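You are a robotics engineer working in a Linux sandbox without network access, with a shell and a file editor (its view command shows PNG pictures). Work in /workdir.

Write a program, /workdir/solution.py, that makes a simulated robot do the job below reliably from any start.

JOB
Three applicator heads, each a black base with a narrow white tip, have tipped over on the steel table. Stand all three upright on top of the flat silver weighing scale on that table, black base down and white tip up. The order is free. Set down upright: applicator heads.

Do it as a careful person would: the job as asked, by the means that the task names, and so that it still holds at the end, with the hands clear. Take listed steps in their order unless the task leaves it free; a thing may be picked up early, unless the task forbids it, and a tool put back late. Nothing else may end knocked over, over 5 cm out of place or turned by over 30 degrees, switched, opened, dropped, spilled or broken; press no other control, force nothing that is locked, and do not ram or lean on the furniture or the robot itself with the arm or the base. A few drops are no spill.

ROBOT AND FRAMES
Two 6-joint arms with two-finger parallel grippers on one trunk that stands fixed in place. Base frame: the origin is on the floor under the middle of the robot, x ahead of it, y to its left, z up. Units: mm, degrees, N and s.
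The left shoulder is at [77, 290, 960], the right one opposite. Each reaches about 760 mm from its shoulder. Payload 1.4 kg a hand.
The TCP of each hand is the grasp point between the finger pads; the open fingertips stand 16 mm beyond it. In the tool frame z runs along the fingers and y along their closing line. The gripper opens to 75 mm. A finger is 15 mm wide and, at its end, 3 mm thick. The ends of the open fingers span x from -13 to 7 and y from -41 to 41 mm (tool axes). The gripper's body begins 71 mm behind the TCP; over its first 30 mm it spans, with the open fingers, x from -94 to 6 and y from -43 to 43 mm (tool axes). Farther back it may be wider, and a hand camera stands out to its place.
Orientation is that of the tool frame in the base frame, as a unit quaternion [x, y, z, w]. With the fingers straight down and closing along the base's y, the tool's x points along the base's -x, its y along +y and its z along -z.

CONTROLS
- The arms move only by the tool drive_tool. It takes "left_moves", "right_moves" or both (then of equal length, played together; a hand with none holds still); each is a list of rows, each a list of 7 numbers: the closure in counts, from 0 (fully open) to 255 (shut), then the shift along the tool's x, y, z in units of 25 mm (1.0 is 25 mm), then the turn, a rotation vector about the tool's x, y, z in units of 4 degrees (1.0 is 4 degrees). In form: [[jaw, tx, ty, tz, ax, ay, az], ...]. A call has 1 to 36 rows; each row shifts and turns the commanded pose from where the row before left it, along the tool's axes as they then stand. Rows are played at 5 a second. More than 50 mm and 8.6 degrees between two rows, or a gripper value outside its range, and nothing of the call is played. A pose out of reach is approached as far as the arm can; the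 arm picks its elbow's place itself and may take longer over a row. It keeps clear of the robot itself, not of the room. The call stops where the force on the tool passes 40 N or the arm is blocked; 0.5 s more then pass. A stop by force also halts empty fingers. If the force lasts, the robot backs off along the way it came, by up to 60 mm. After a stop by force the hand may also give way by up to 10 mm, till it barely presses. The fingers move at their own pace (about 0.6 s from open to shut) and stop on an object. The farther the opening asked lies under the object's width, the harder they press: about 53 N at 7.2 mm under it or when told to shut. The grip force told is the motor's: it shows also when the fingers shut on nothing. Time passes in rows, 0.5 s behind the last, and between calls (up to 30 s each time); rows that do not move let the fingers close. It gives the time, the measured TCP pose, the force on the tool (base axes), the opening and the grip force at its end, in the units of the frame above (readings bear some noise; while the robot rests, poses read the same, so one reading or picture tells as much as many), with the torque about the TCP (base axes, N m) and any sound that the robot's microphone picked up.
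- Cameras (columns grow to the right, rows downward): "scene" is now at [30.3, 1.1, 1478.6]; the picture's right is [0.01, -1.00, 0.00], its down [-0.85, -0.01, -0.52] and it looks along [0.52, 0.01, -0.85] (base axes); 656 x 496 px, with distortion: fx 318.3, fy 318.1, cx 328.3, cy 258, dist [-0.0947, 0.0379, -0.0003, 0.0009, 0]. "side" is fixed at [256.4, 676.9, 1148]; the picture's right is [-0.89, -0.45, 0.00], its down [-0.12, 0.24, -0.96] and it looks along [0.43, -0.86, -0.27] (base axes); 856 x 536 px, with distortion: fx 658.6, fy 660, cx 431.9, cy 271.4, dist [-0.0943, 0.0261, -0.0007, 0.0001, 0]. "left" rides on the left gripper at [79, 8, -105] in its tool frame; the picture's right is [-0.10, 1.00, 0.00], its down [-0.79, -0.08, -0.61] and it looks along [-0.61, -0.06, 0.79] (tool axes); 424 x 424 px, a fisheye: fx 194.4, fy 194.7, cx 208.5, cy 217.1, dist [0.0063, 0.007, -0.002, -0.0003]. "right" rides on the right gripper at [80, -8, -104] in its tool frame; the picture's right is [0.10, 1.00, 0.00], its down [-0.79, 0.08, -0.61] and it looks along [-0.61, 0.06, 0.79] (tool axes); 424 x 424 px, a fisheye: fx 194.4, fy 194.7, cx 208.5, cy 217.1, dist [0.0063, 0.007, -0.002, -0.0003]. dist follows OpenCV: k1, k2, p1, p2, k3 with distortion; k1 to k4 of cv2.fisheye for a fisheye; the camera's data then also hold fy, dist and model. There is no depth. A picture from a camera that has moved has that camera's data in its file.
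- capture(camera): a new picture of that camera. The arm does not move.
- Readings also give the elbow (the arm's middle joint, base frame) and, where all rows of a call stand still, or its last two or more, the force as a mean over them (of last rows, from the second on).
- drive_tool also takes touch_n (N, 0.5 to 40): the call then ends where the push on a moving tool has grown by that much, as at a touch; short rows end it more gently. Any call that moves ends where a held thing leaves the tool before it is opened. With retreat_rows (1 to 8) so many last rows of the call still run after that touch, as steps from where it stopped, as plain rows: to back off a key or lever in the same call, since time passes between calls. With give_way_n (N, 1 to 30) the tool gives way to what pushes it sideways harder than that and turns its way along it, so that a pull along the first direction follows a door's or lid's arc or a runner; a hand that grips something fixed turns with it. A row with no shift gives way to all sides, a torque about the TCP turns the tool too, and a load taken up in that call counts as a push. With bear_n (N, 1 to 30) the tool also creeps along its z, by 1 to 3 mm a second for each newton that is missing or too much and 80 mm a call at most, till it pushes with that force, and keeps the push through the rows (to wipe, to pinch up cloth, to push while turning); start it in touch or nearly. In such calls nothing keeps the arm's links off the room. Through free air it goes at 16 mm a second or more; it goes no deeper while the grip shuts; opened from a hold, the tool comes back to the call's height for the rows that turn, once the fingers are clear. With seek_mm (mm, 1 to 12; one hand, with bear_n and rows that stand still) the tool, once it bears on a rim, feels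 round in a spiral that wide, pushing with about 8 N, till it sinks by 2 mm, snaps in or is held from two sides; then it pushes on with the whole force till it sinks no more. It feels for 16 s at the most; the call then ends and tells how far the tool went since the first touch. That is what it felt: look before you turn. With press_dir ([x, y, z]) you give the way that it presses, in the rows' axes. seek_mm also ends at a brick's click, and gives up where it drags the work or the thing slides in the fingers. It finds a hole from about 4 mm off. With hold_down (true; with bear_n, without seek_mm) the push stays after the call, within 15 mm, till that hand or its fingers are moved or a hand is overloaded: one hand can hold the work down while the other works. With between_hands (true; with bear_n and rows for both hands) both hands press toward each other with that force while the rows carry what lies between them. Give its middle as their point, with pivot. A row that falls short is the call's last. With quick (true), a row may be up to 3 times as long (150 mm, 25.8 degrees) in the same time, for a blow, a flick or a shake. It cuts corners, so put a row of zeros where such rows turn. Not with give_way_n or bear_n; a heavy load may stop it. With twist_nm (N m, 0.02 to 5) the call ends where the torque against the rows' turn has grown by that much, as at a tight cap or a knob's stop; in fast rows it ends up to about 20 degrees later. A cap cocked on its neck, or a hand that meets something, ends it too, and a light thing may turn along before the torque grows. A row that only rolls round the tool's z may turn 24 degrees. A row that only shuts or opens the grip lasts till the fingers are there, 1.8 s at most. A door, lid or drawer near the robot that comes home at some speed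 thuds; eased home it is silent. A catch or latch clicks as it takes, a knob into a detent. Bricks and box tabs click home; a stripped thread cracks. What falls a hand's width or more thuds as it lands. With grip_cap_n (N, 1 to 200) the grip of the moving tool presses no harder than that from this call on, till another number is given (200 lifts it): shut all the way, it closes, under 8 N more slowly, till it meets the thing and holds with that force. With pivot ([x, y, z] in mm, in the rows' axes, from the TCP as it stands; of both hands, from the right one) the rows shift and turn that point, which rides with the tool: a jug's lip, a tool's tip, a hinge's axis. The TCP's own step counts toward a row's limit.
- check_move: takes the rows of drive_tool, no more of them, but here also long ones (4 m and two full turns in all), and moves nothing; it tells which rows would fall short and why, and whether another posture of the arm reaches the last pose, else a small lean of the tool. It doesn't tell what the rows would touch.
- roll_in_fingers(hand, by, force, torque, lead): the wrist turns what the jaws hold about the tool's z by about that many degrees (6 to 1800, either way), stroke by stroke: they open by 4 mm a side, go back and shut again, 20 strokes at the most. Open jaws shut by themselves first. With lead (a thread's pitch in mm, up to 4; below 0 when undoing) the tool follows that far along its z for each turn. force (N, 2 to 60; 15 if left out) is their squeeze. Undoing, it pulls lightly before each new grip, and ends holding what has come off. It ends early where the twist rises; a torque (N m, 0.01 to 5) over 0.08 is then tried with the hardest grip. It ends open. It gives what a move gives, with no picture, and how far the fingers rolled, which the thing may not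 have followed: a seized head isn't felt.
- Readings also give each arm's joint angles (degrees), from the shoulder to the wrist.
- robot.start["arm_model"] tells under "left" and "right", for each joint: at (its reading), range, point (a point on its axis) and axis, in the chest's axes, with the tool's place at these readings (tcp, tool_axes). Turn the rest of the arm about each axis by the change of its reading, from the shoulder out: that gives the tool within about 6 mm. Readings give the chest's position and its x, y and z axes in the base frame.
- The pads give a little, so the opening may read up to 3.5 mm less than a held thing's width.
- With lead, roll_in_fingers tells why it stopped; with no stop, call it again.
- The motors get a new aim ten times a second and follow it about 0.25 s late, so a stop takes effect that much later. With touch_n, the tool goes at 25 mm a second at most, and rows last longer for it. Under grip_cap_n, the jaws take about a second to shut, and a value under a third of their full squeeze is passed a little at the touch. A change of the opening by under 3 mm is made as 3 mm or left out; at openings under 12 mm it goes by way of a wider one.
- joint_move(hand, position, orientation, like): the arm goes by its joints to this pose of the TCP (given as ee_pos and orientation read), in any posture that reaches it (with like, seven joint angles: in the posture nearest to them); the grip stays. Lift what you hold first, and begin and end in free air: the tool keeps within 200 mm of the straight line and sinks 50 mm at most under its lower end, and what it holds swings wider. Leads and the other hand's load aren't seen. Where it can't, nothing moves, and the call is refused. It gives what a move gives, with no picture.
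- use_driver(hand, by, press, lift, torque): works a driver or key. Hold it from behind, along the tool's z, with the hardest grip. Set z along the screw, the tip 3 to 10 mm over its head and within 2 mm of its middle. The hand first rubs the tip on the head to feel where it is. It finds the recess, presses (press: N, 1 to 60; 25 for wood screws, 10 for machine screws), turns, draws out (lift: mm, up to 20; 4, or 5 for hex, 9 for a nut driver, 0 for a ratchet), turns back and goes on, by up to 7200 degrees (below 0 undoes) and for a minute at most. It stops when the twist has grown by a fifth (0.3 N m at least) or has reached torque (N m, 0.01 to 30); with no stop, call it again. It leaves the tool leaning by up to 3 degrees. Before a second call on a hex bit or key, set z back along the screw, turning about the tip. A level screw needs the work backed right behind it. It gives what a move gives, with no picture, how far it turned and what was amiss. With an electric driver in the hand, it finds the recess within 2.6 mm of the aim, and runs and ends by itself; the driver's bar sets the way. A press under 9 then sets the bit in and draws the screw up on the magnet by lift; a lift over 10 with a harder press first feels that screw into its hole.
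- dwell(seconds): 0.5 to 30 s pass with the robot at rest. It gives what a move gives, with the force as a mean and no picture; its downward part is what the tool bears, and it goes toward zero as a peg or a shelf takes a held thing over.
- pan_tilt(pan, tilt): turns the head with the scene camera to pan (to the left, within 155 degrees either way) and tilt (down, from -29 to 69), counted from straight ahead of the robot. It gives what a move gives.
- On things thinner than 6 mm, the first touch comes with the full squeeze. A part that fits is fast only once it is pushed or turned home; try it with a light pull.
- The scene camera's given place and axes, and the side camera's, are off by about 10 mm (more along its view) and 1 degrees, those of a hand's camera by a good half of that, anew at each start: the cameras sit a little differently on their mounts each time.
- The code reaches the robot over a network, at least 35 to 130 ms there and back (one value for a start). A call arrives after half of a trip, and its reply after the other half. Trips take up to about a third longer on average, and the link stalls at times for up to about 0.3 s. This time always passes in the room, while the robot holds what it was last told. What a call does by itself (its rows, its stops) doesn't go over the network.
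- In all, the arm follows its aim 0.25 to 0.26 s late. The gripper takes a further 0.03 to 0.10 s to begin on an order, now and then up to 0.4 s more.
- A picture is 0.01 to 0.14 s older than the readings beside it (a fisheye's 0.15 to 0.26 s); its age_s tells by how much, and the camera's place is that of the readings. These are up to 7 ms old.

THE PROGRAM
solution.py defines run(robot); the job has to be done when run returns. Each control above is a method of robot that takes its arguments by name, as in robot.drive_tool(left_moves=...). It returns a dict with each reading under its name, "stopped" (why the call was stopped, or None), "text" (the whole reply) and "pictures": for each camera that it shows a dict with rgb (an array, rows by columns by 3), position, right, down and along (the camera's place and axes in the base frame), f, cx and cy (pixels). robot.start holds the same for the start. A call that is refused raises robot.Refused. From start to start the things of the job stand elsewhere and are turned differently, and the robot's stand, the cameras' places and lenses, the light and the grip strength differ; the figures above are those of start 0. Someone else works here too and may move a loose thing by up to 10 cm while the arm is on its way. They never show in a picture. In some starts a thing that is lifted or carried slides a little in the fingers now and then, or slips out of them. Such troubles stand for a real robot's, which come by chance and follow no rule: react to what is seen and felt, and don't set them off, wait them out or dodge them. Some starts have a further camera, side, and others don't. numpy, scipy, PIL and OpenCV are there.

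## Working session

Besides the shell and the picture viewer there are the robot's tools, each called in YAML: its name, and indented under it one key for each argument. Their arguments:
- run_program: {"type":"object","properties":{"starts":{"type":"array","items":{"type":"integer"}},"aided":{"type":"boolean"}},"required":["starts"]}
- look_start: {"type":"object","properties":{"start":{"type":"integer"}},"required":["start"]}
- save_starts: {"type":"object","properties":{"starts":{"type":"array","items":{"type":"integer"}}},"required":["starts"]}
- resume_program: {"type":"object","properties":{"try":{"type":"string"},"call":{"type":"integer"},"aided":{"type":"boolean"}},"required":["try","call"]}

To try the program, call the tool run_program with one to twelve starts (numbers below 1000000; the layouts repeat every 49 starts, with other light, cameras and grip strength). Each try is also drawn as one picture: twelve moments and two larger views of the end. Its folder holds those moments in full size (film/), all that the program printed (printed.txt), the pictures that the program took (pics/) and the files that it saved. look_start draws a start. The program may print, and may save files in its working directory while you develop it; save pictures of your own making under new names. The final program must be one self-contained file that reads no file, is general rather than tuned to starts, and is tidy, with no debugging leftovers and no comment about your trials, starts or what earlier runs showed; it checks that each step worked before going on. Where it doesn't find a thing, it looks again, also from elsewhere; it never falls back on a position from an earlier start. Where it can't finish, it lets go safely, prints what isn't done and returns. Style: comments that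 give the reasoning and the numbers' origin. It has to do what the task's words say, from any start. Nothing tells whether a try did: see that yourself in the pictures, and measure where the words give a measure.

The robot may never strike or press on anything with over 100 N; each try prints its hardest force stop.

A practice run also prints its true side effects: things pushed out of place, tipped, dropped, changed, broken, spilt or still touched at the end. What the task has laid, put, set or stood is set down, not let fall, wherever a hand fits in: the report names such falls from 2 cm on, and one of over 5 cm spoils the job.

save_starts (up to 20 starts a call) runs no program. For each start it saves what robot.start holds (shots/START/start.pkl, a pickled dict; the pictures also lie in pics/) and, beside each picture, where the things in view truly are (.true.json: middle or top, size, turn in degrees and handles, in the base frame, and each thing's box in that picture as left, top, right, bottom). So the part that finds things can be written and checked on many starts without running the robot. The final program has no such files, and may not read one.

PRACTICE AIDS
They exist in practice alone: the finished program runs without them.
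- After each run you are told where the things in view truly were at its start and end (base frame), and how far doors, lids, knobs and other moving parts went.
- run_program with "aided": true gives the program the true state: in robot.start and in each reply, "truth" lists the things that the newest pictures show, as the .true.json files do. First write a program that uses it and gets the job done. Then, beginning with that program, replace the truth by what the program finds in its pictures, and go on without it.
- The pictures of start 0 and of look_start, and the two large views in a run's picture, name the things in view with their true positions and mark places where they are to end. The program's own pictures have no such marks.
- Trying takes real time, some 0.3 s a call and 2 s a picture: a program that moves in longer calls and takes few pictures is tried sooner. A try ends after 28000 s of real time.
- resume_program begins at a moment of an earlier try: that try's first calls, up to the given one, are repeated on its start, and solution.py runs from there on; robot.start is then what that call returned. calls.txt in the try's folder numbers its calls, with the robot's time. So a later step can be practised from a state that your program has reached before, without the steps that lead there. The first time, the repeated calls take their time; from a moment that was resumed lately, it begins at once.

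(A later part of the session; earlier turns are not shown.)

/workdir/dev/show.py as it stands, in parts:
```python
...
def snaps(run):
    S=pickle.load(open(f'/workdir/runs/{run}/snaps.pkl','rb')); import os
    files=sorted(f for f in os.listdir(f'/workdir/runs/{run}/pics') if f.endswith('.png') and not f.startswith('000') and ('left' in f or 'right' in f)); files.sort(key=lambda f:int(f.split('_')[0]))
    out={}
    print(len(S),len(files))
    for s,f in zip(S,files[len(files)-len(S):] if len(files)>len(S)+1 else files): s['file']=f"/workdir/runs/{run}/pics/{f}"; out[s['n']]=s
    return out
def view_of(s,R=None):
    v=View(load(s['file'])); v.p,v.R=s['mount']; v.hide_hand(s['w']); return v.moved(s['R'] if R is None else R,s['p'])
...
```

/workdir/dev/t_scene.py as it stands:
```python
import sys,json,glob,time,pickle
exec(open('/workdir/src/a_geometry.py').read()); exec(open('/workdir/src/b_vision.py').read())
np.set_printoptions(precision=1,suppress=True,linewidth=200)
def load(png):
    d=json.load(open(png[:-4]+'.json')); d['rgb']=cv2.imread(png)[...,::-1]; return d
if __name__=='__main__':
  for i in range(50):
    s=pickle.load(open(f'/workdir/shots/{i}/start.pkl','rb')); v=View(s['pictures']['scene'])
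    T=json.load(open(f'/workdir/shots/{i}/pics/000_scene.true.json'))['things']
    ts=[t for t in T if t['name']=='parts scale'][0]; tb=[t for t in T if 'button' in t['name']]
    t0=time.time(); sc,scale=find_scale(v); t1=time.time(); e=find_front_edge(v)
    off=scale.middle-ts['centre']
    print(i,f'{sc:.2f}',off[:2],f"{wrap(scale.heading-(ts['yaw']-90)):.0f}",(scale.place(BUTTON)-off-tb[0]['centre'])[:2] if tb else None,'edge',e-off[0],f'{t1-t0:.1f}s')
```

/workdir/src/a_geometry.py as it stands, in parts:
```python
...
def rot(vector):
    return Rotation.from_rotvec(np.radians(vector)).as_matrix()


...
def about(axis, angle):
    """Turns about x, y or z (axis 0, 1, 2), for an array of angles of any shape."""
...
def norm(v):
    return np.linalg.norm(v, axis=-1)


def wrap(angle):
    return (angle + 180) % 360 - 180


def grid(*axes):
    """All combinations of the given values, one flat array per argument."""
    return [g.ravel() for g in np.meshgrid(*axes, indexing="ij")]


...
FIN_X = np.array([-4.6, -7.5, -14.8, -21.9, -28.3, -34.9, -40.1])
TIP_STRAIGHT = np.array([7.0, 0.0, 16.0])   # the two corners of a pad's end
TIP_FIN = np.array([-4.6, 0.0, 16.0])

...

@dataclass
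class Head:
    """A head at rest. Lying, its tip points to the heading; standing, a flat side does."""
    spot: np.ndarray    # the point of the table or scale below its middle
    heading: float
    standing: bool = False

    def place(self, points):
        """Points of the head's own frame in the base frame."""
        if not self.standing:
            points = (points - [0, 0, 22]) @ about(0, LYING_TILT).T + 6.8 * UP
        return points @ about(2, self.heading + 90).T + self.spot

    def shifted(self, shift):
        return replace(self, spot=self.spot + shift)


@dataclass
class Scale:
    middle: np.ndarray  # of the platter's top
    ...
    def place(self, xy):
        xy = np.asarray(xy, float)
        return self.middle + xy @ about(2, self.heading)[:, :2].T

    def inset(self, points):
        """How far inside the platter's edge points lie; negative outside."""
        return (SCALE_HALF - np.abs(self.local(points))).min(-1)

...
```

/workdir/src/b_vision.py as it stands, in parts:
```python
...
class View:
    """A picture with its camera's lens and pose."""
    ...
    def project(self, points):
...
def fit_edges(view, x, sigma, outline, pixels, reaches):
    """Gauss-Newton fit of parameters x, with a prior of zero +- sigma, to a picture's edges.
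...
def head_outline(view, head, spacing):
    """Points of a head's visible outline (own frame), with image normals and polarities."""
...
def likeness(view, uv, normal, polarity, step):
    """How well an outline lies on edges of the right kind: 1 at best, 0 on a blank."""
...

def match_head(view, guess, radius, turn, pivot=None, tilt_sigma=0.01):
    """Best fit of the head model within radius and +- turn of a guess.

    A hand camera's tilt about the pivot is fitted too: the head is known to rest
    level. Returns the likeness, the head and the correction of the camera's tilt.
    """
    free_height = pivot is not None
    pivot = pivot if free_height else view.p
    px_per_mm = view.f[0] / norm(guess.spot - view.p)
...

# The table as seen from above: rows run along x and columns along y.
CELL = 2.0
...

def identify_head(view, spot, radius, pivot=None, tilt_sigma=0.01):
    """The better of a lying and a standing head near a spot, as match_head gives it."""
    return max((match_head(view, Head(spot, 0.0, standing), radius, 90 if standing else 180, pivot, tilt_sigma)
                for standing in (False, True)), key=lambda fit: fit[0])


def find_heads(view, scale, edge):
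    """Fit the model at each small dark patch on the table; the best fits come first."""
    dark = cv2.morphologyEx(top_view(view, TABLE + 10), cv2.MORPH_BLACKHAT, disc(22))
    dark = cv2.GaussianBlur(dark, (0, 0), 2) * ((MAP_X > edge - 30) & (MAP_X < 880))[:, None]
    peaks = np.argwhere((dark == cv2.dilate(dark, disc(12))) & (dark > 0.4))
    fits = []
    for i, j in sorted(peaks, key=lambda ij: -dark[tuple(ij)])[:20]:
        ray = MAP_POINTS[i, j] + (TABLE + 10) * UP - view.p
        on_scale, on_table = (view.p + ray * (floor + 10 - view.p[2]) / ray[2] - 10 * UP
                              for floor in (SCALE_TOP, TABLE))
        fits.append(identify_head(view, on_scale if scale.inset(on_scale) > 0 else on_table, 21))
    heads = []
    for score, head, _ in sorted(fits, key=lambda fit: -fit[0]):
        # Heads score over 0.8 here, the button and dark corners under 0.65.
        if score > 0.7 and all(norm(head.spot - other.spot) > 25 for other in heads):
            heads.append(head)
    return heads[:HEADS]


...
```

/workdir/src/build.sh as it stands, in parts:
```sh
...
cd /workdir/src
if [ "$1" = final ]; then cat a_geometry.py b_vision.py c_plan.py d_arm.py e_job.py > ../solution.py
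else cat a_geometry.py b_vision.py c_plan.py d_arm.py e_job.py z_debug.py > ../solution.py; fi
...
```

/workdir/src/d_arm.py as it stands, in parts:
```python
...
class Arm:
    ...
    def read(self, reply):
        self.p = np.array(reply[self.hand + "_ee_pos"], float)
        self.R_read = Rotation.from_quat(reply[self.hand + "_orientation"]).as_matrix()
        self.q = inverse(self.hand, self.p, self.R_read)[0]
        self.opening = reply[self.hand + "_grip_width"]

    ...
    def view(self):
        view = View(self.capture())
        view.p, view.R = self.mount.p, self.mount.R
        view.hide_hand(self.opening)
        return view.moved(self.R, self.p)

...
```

View /tmp/m.png

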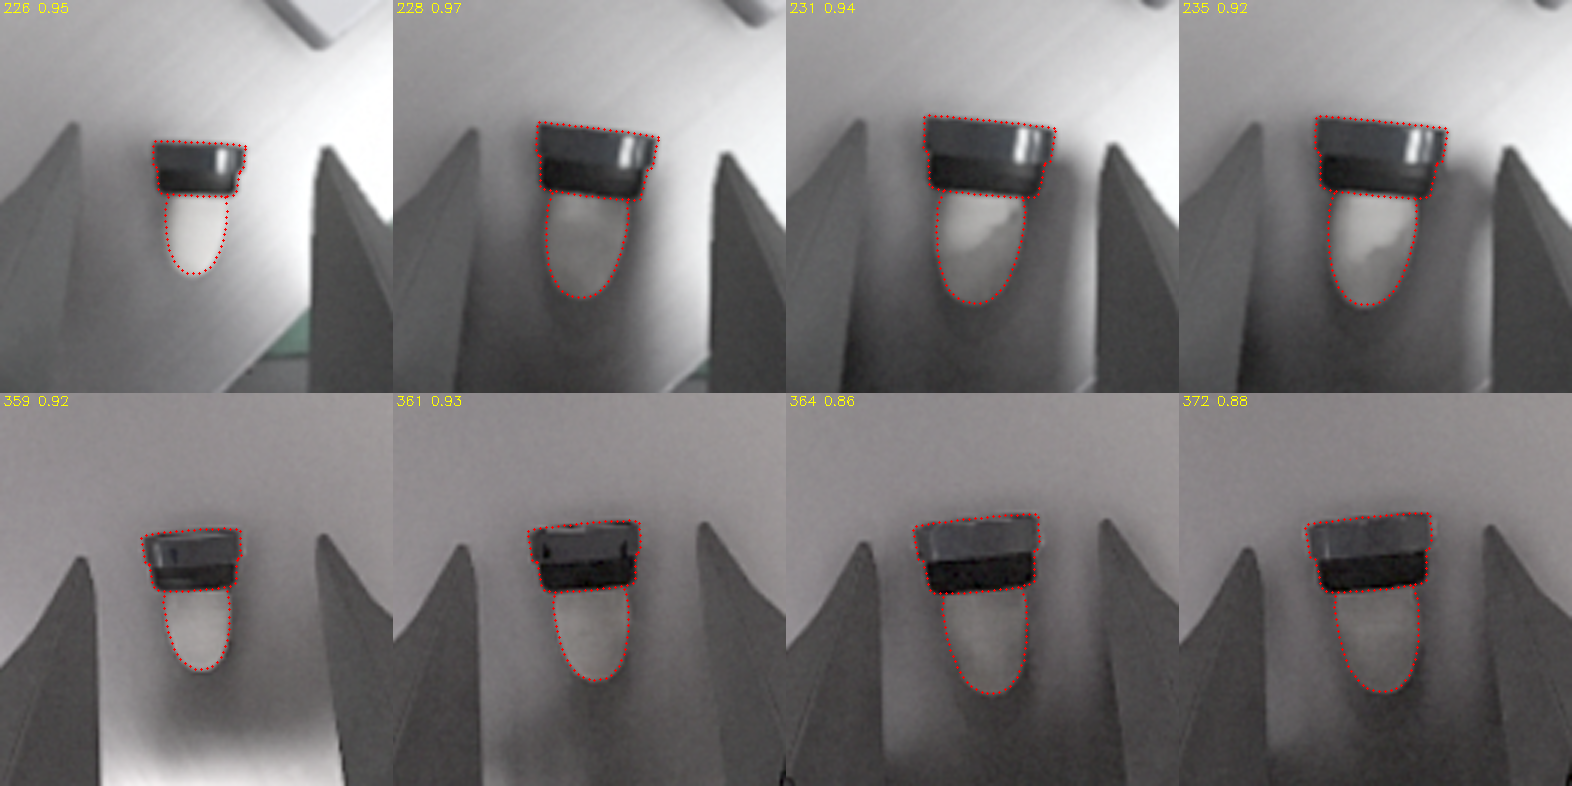

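```bash
cd /workdir/src; cp -r /workdir/src /workdir/dev/src_v1; python3 - <<'EOF'
import re
def sub(fn, old, new, count=1):
    s=open(fn).read(); assert s.count(old)>=1, (fn, old); s=s.replace(old,new) if count==0 else s.replace(old,new,count); open(fn,'w').write(s)
g='a_geometry.py'
sub(g,'''TIP_STRAIGHT = np.array([7.0, 0.0, 16.0])   # the two corners of a pad's end
TIP_FIN = np.array([-4.6, 0.0, 16.0])''','''TIP_STRAIGHT = np.array([7.0, 0.0, 16.0])   # the two corners of a pad's end, 15 mm apart
TIP_FIN = np.array([-8.0, 0.0, 16.0])''')
sub(g,'''@dataclass
class Head:
    """A head at rest. Lying, its tip points to the heading; standing, a flat side does."""
    spot: np.ndarray    # the point of the table or scale below its middle
    heading: float
    standing: bool = False
''','''@dataclass(eq=False)
class Head:
    """A head at rest. Lying, its tip points to the heading; standing, a flat side does."""
    spot: np.ndarray    # the point of the table or scale below its middle
    heading: float
    standing: bool = False
    lean: tuple = (0.0, 0.0)    # about x and y, as it appears to a hand whose own tilt is a little off
''')
sub(g,'''        return points @ about(2, self.heading + 90).T + self.spot
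''','''        return points @ (rot([*self.lean, 0]) @ about(2, self.heading + 90)).T + self.spot
''')
sub(g,'''        return replace(self, spot=self.spot + shift)
''','''        return replace(self, spot=self.spot + shift)

    def is_like(self, other):
        return norm(self.spot - other.spot) < 15 and (self.standing or abs(wrap(self.heading - other.heading)) < 25)
''')
v='b_vision.py'
s=open(v).read()
a=s.index('def match_head'); b=s.index('# The table as seen from above')
s=s[:a]+'''def match_head(view, guess, radius, turn, lean=2.0):
    """Best fit of the head model within radius and +- turn of a guess: (likeness, head).

    A hand camera is near enough to tell the height too, and a lean of about that many degrees.
    """
    near = view.fisheye
    px_per_mm = view.f[0] / norm(guess.spot - view.p)
    step = max(1.3, 2.8 * px_per_mm)
    span = np.arange(-radius, radius + 0.1, 3.0)
    shifts = np.c_[tuple(grid(span, span, [-7.0, 0.0, 7.0] if near else [0.0]))]
    shifts = shifts[norm(shifts[:, :2]) <= radius + 1]

    def posed(x):
        return Head(guess.spot + x[:3], guess.heading + x[3], guess.standing, tuple(x[4:]))

    def outline(x):
        return head_outline(view, posed(x), max(0.7, 1.3 * px_per_mm))

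    def pixels(x, points):
        return view.project(posed(x).place(points))

    starts = []
    for turned in np.arange(-turn, turn + 0.1, 15.0):
        head = posed(np.r_[0, 0, 0, turned, 0, 0])
        points, normal, polarity = head_outline(view, head, max(1.0, 3 * px_per_mm))
        score = likeness(view, view.project(head.place(points) + shifts[:, None]), normal, polarity, step)
        starts.append((score.max(), np.r_[shifts[score.argmax()], turned, 0, 0]))
    sigma = np.array([50, 50, 12, 200, lean, lean] if near else [50, 50, 0.01, 200, 0.01, 0.01])
    fits = []
    for _, x in sorted(starts, key=lambda start: -start[0])[:3]:
        x = fit_edges(view, x, sigma, outline, pixels, (5, 4, 3, 3, 2, 2, 2) if near else (2, 1.5, 1.5, 1.5))
        points, normal, polarity = outline(x)
        fits.append((likeness(view, pixels(x, points), normal, polarity, 1.3), posed(x)))
    return max(fits, key=lambda fit: fit[0])


def identify_head(view, spot, radius):
    """The better of a lying and a standing head near a spot, as match_head gives it."""
    return max(match_head(view, Head(spot, 0.0), radius, 180),
               match_head(view, Head(spot, 0.0, standing=True), radius, 90), key=lambda fit: fit[0])


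'''+s[b:]
a=s.index('def identify_head(view, spot, radius, pivot'); b=s.index('def find_heads')
s=s[:a]+s[b:]
s=s.replace('for score, head, _ in sorted(fits','for score, head in sorted(fits')
a=s.index('@dataclass\nclass Survey')
s=s[:a]+'''@dataclass
class Survey:
    """The table as the scene camera sees it, which is 10 to 35 mm off as a whole."""
    scale: Scale
    edge: float
    clutter: np.ndarray
    heads: list
    done: list      # those of the heads that a hand camera has seen standing on the platter

    def on_platter(self, head):
        return self.scale.inset(head.spot) > 18     # the whole base, not just its middle


'''
open(v,'w').write(s)
EOF
cd /workdir/dev; cat > t5.py <<'EOF'
from show import *
S=snaps('007_start0')
for grp in ([9,11,14],[33,35,38,42,46],[97,99,102,105,109,113],[170,172,175,179],[226,228,231,235,239],[290,292,295],[313,315,318],[359,361,364,368,372]):
  for lean in (0.01,1.0,2.0,5):
    out=[]
    for n in grp:
        s=S[n]; f=s['fits'][0]
        pic=json.load(open(s['file'][:-4]+'.json'))
        # reading-frame orientation from the picture's stated camera pose
        if 'Rm' not in globals(): Rm={}
        v0=View(load(s['file']))
        if s['hand'] not in Rm:
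            st=pickle.load(open('/workdir/shots/0/start.pkl','rb')); R0=Rotation.from_quat(st[s['hand']+'_orientation']).as_matrix()
            Rm[s['hand']]=R0.T@View(st['pictures'][s['hand']]).R
        R=v0.R@Rm[s['hand']].T
        v=view_of(s,R); sc,h=match_head(v,Head(f[1],f[2]),15,15,lean)
        out.append(f'{sc:.2f} {h.spot} {h.heading:.0f} {np.array(h.lean)}')
    print(lean,' | '.join(out))
  print()
EOF
python3 t5.py
```

```text
152 152
0.01 0.95 [ 602.4 -127.8  799.4] -91 [0. 0.] | 0.92 [ 603.7 -131.1  800.3] -92 [0. 0.] | 0.85 [ 606.6 -130.6  797.5] -92 [0. 0.]
1.0 0.96 [ 601.8 -127.8  800. ] -91 [0.7 0.8] | 0.92 [ 603.1 -131.1  800.7] -91 [0.5 0.9] | 0.86 [ 604.9 -130.8  798.4] -90 [1.3 2. ]
2.0 0.96 [ 601.4 -127.8  800.4] -90 [1.1 1.4] | 0.92 [ 602.7 -131.2  801. ] -91 [0.7 1.6] | 0.86 [ 602.8 -131.3  799.5] -89 [1.8 4.8]
5 0.95 [ 601.  -127.7  800.8] -90 [1.4 1.8] | 0.92 [ 602.5 -131.2  801.1] -90 [0.8 1.9] | 0.86 [ 601.7 -131.5  800. ] -88 [1.9 6.5]

0.01 0.86 [564.3 -96.6 801.8] -92 [-0. -0.] | 0.83 [565.4 -97.9 804.2] -91 [0. 0.] | 0.80 [565.  -98.2 802.1] -91 [ 0. -0.] | 0.78 [564.6 -97.  801.8] -91 [-0.  0.] | 0.79 [564.2 -95.7 803.3] -91 [0. 0.]
1.0 0.86 [564.3 -96.7 801.8] -92 [-0.2 -0. ] | 0.83 [565.4 -97.8 804.1] -91 [0.4 0.1] | 0.80 [565.  -98.  801.9] -91 [ 1.5 -0.1] | 0.78 [564.6 -97.2 801.6] -91 [-0.9  0.2] | 0.80 [564.2 -95.6 803.2] -91 [0.7 0. ]
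2.0 0.86 [564.4 -96.7 801.8] -92 [-0.3 -0.2] | 0.83 [565.4 -97.8 804. ] -91 [0.5 0.3] | 0.80 [565.  -98.  801.8] -91 [ 1.9 -0.2] | 0.78 [564.5 -97.3 801.5] -91 [-1.5  1.1] | 0.80 [564.2 -95.6 803.2] -91 [0.9 0.4]
5 0.85 [564.6 -96.7 802. ] -92 [-0.4 -2.7] | 0.83 [565.3 -97.8 804.1] -91 [0.6 1.7] | 0.81 [564.3 -98.  802. ] -90 [2.  6.1] | 0.80 [563.4 -97.3 802. ] -90 [-1.3 11.9] | 0.80 [563.4 -95.6 803.6] -90 [0.9 8.2]

0.01 0.58 [560.9 -84.8 792.4] -92 [-0.  0.] | 0.61 [562.1 -91.  798.4] -91 [-0.  0.] | 0.59 [565.1 -88.7 788.3] -91 [-0. -0.] | 0.60 [563.6 -86.6 791.9] -94 [-0. -0.] | 0.65 [561.9 -92.9 798.1] -91 [0. 0.] | 0.69 [561.9 -92.5 798.4] -92 [0. 0.]
1.0 0.61 [560.7 -87.9 794.5] -91 [-3.6  0.3] | 0.59 [562.5 -90.4 796.3] -92 [-3.7 -0.3] | 0.58 [564.4 -91.7 791.3] -92 [-4.3 -0.7] | 0.65 [563.2 -90.  793.9] -93 [-3.5 -0.6] | 0.64 [564.2 -88.1 790.4] -93 [-3.3 -0.9] | 0.69 [561.9 -92.1 798.1] -91 [1.1 0.9]
2.0 0.64 [560.7 -89.6 795.5] -91 [-6.2  0.9] | 0.65 [562.4 -91.9 797.1] -92 [-6.  -1.2] | 0.60 [564.1 -93.5 792.7] -93 [-7.4 -1.3] | 0.69 [563.  -91.4 794.8] -94 [-5.2 -1.2] | 0.65 [564.1 -89.5 791.4] -94 [-5.2 -2.3] | 0.70 [561.8 -91.9 798. ] -91 [1.6 2.1]
5 0.65 [560.7 -91.1 796.6] -91 [-7.6  0.7] | 0.68 [562.4 -93.4 798.4] -93 [-8.9 -2.5] | 0.62 [ 557.6 -101.7  809.6] -89 [ 4.8 22.4] | 0.71 [562.9 -92.5 795.9] -94 [-7.6 -1.8] | 0.66 [563.6 -91.7 793.4] -95 [-7.8 -2.2] | 0.71 [561.6 -92.2 798.2] -91 [1.2 3.7]

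0.01 0.90 [ 551.2 -158.7  800.9] -90 [ 0. -0.] | 0.82 [ 553.  -161.6  801.8] -92 [ 0. -0.] | 0.81 [ 553.3 -160.6  800.3] -92 [ 0. -0.] | 0.81 [ 552.5 -158.9  800.1] -92 [ 0. -0.]
1.0 0.90 [ 551.2 -158.1  800.5] -90 [ 0.7 -0.4] | 0.81 [ 553.1 -161.2  801.6] -92 [ 0.3 -0.3] | 0.81 [ 553.4 -160.3  800.2] -92 [ 0.1 -0.6] | 0.81 [ 552.6 -158.7  800.1] -92 [ 0.1 -0.7]
2.0 0.90 [ 551.3 -157.8  800.3] -90 [ 1.2 -1.6] | 0.81 [ 553.1 -161.1  801.6] -92 [ 0.3 -0.6] | 0.81 [ 553.5 -160.7  800.3] -92 [-0.4 -1.6] | 0.81 [ 552.7 -158.9  800.1] -92 [-0.2 -1.9]
5 0.90 [ 551.5 -157.5  800.1] -90 [ 1.6 -2.9] | 0.82 [ 553.2 -161.1  801.5] -92 [ 0.2 -1.4] | 0.81 [ 553.6 -160.7  800.3] -92 [-0.6 -2.7] | 0.82 [ 552.9 -158.7  800. ] -92 [-0.4 -3.1]

0.01 0.95 [ 539.8 -184.7  792.7] 134 [0. 0.] | 0.98 [ 541.2 -187.1  797.5] 132 [0. 0.] | 0.94 [ 541.  -186.2  796.7] 132 [0. 0.] | 0.93 [ 540.8 -185.   796.4] 132 [0. 0.] | 0.94 [ 540.9 -185.   795.8] 132 [0. 0.]
1.0 0.95 [ 539.8 -184.5  793.3] 133 [1.  0.7] | 0.98 [ 541.1 -186.9  797.9] 132 [1.4 1. ] | 0.93 [ 540.9 -186.1  797. ] 132 [1.3 0.8] | 0.92 [ 540.7 -184.8  796.9] 132 [1.2 0.8] | 0.93 [ 540.8 -184.8  796.3] 132 [1.1 0.7]
2.0 0.95 [ 539.8 -184.3  793.7] 133 [1.8 0.6] | 0.98 [ 541.1 -186.8  798. ] 132 [2.1 0.8] | 0.93 [ 540.9 -186.   797.1] 132 [2.1 0.4] | 0.92 [ 540.7 -184.7  797. ] 132 [1.9 0.5] | 0.93 [ 540.9 -184.7  796.4] 132 [1.9 0.4]
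5 0.95 [ 540.2 -183.9  794.7] 134 [ 4.8 -1.8] | 0.98 [ 541.3 -186.6  798.2] 132 [ 4.  -1.1] | 0.93 [ 541.1 -185.8  797.3] 132 [ 3.9 -1.4] | 0.93 [ 541.  -184.4  797.3] 133 [ 4.5 -2.1] | 0.94 [ 541.2 -184.4  796.6] 133 [ 4.7 -2.5]

0.01 0.98 [ 545.5 -184.8  793.9] 134 [ 0. -0.] | 0.95 [ 546.5 -187.6  796.4] 134 [ 0. -0.] | 0.88 [ 546.2 -186.7  796.2] 133 [0. 0.]
1.0 0.98 [ 545.3 -184.5  794.3] 134 [ 1.  -0.1] | 0.95 [ 546.2 -187.1  796.8] 134 [ 1.2 -0.4] | 0.89 [ 544.9 -185.5  797.3] 134 [1.8 0.4]
2.0 0.98 [ 545.1 -184.   794.9] 134 [ 2.5 -0.3] | 0.96 [ 546.1 -186.8  797.1] 134 [ 2.4 -1.1] | 0.90 [ 544.1 -184.6  798. ] 134 [3.1 0.5]
5 0.98 [ 544.4 -183.1  795.9] 134 [4.  0.1] | 0.96 [ 546.3 -186.9  796.9] 134 [ 3.  -1.9] | 0.90 [ 543.9 -184.4  798.2] 134 [3.8 0.2]

0.01 0.97 [633.1 186.5 795. ] -87 [-0.  0.] | 0.93 [633.8 188.  794.7] -86 [-0.  0.] | 0.85 [636.5 189.3 794.6] -84 [0. 0.]
1.0 0.96 [631.4 186.2 796.2] -88 [-1.6  1.5] | 0.95 [631.9 187.5 795.8] -88 [-1.9  2.1] | 0.86 [635.9 189.2 794.8] -84 [-0.3  1.2]
2.0 0.97 [630.9 186.1 796.5] -88 [-2.1  2.7] | 0.96 [631.  187.5 796.3] -87 [-2.1  3.6] | 0.86 [632.7 189.  796.3] -84 [-1.1  3.8]
5 0.97 [630.7 186.  796.6] -88 [-2.3  3.2] | 0.95 [630.6 187.4 796.6] -87 [-2.1  4.5] | 0.87 [630.4 188.4 797.4] -86 [-2.3  6.1]

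0.01 0.93 [566.8 276.7 800.6] -112 [ 0. -0.] | 0.93 [567.4 276.3 800.2] -112 [ 0. -0.] | 0.86 [567.2 275.5 798.6] -112 [-0.  0.] | 0.75 [567.2 276.6 798.4] -112 [ 0. -0.] | 0.88 [567.2 276.7 798.5] -112 [-0. -0.]
1.0 0.93 [566.8 276.7 800.6] -112 [-0.1 -0.5] | 0.93 [567.4 276.3 800.2] -112 [0.2 0. ] | 0.86 [567.2 275.5 798.6] -112 [-0.3 -0.1] | 0.75 [567.3 276.6 798.4] -112 [ 0.  -0.4] | 0.88 [567.2 276.7 798.5] -112 [-0.1 -0.1]
2.0 0.93 [567.  276.6 800.8] -112 [-0.6 -2. ] | 0.93 [567.3 276.3 800.2] -112 [0.5 0.4] | 0.86 [567.3 275.5 798.7] -112 [-0.7 -0.9] | 0.75 [567.4 276.6 798.4] -112 [-0.3 -1.4] | 0.88 [567.2 276.7 798.5] -112 [-0.3 -0.5]
5 0.93 [567.6 276.4 801.7] -112 [-2.6 -6.2] | 0.93 [567.1 276.4 800.2] -111 [1.3 2.4] | 0.87 [568.  275.2 799.5] -113 [-3.  -6.4] | 0.76 [568.  276.3 798.9] -113 [-2.6 -6.8] | 0.88 [568.1 276.3 799.5] -113 [-3.8 -8.2]
```

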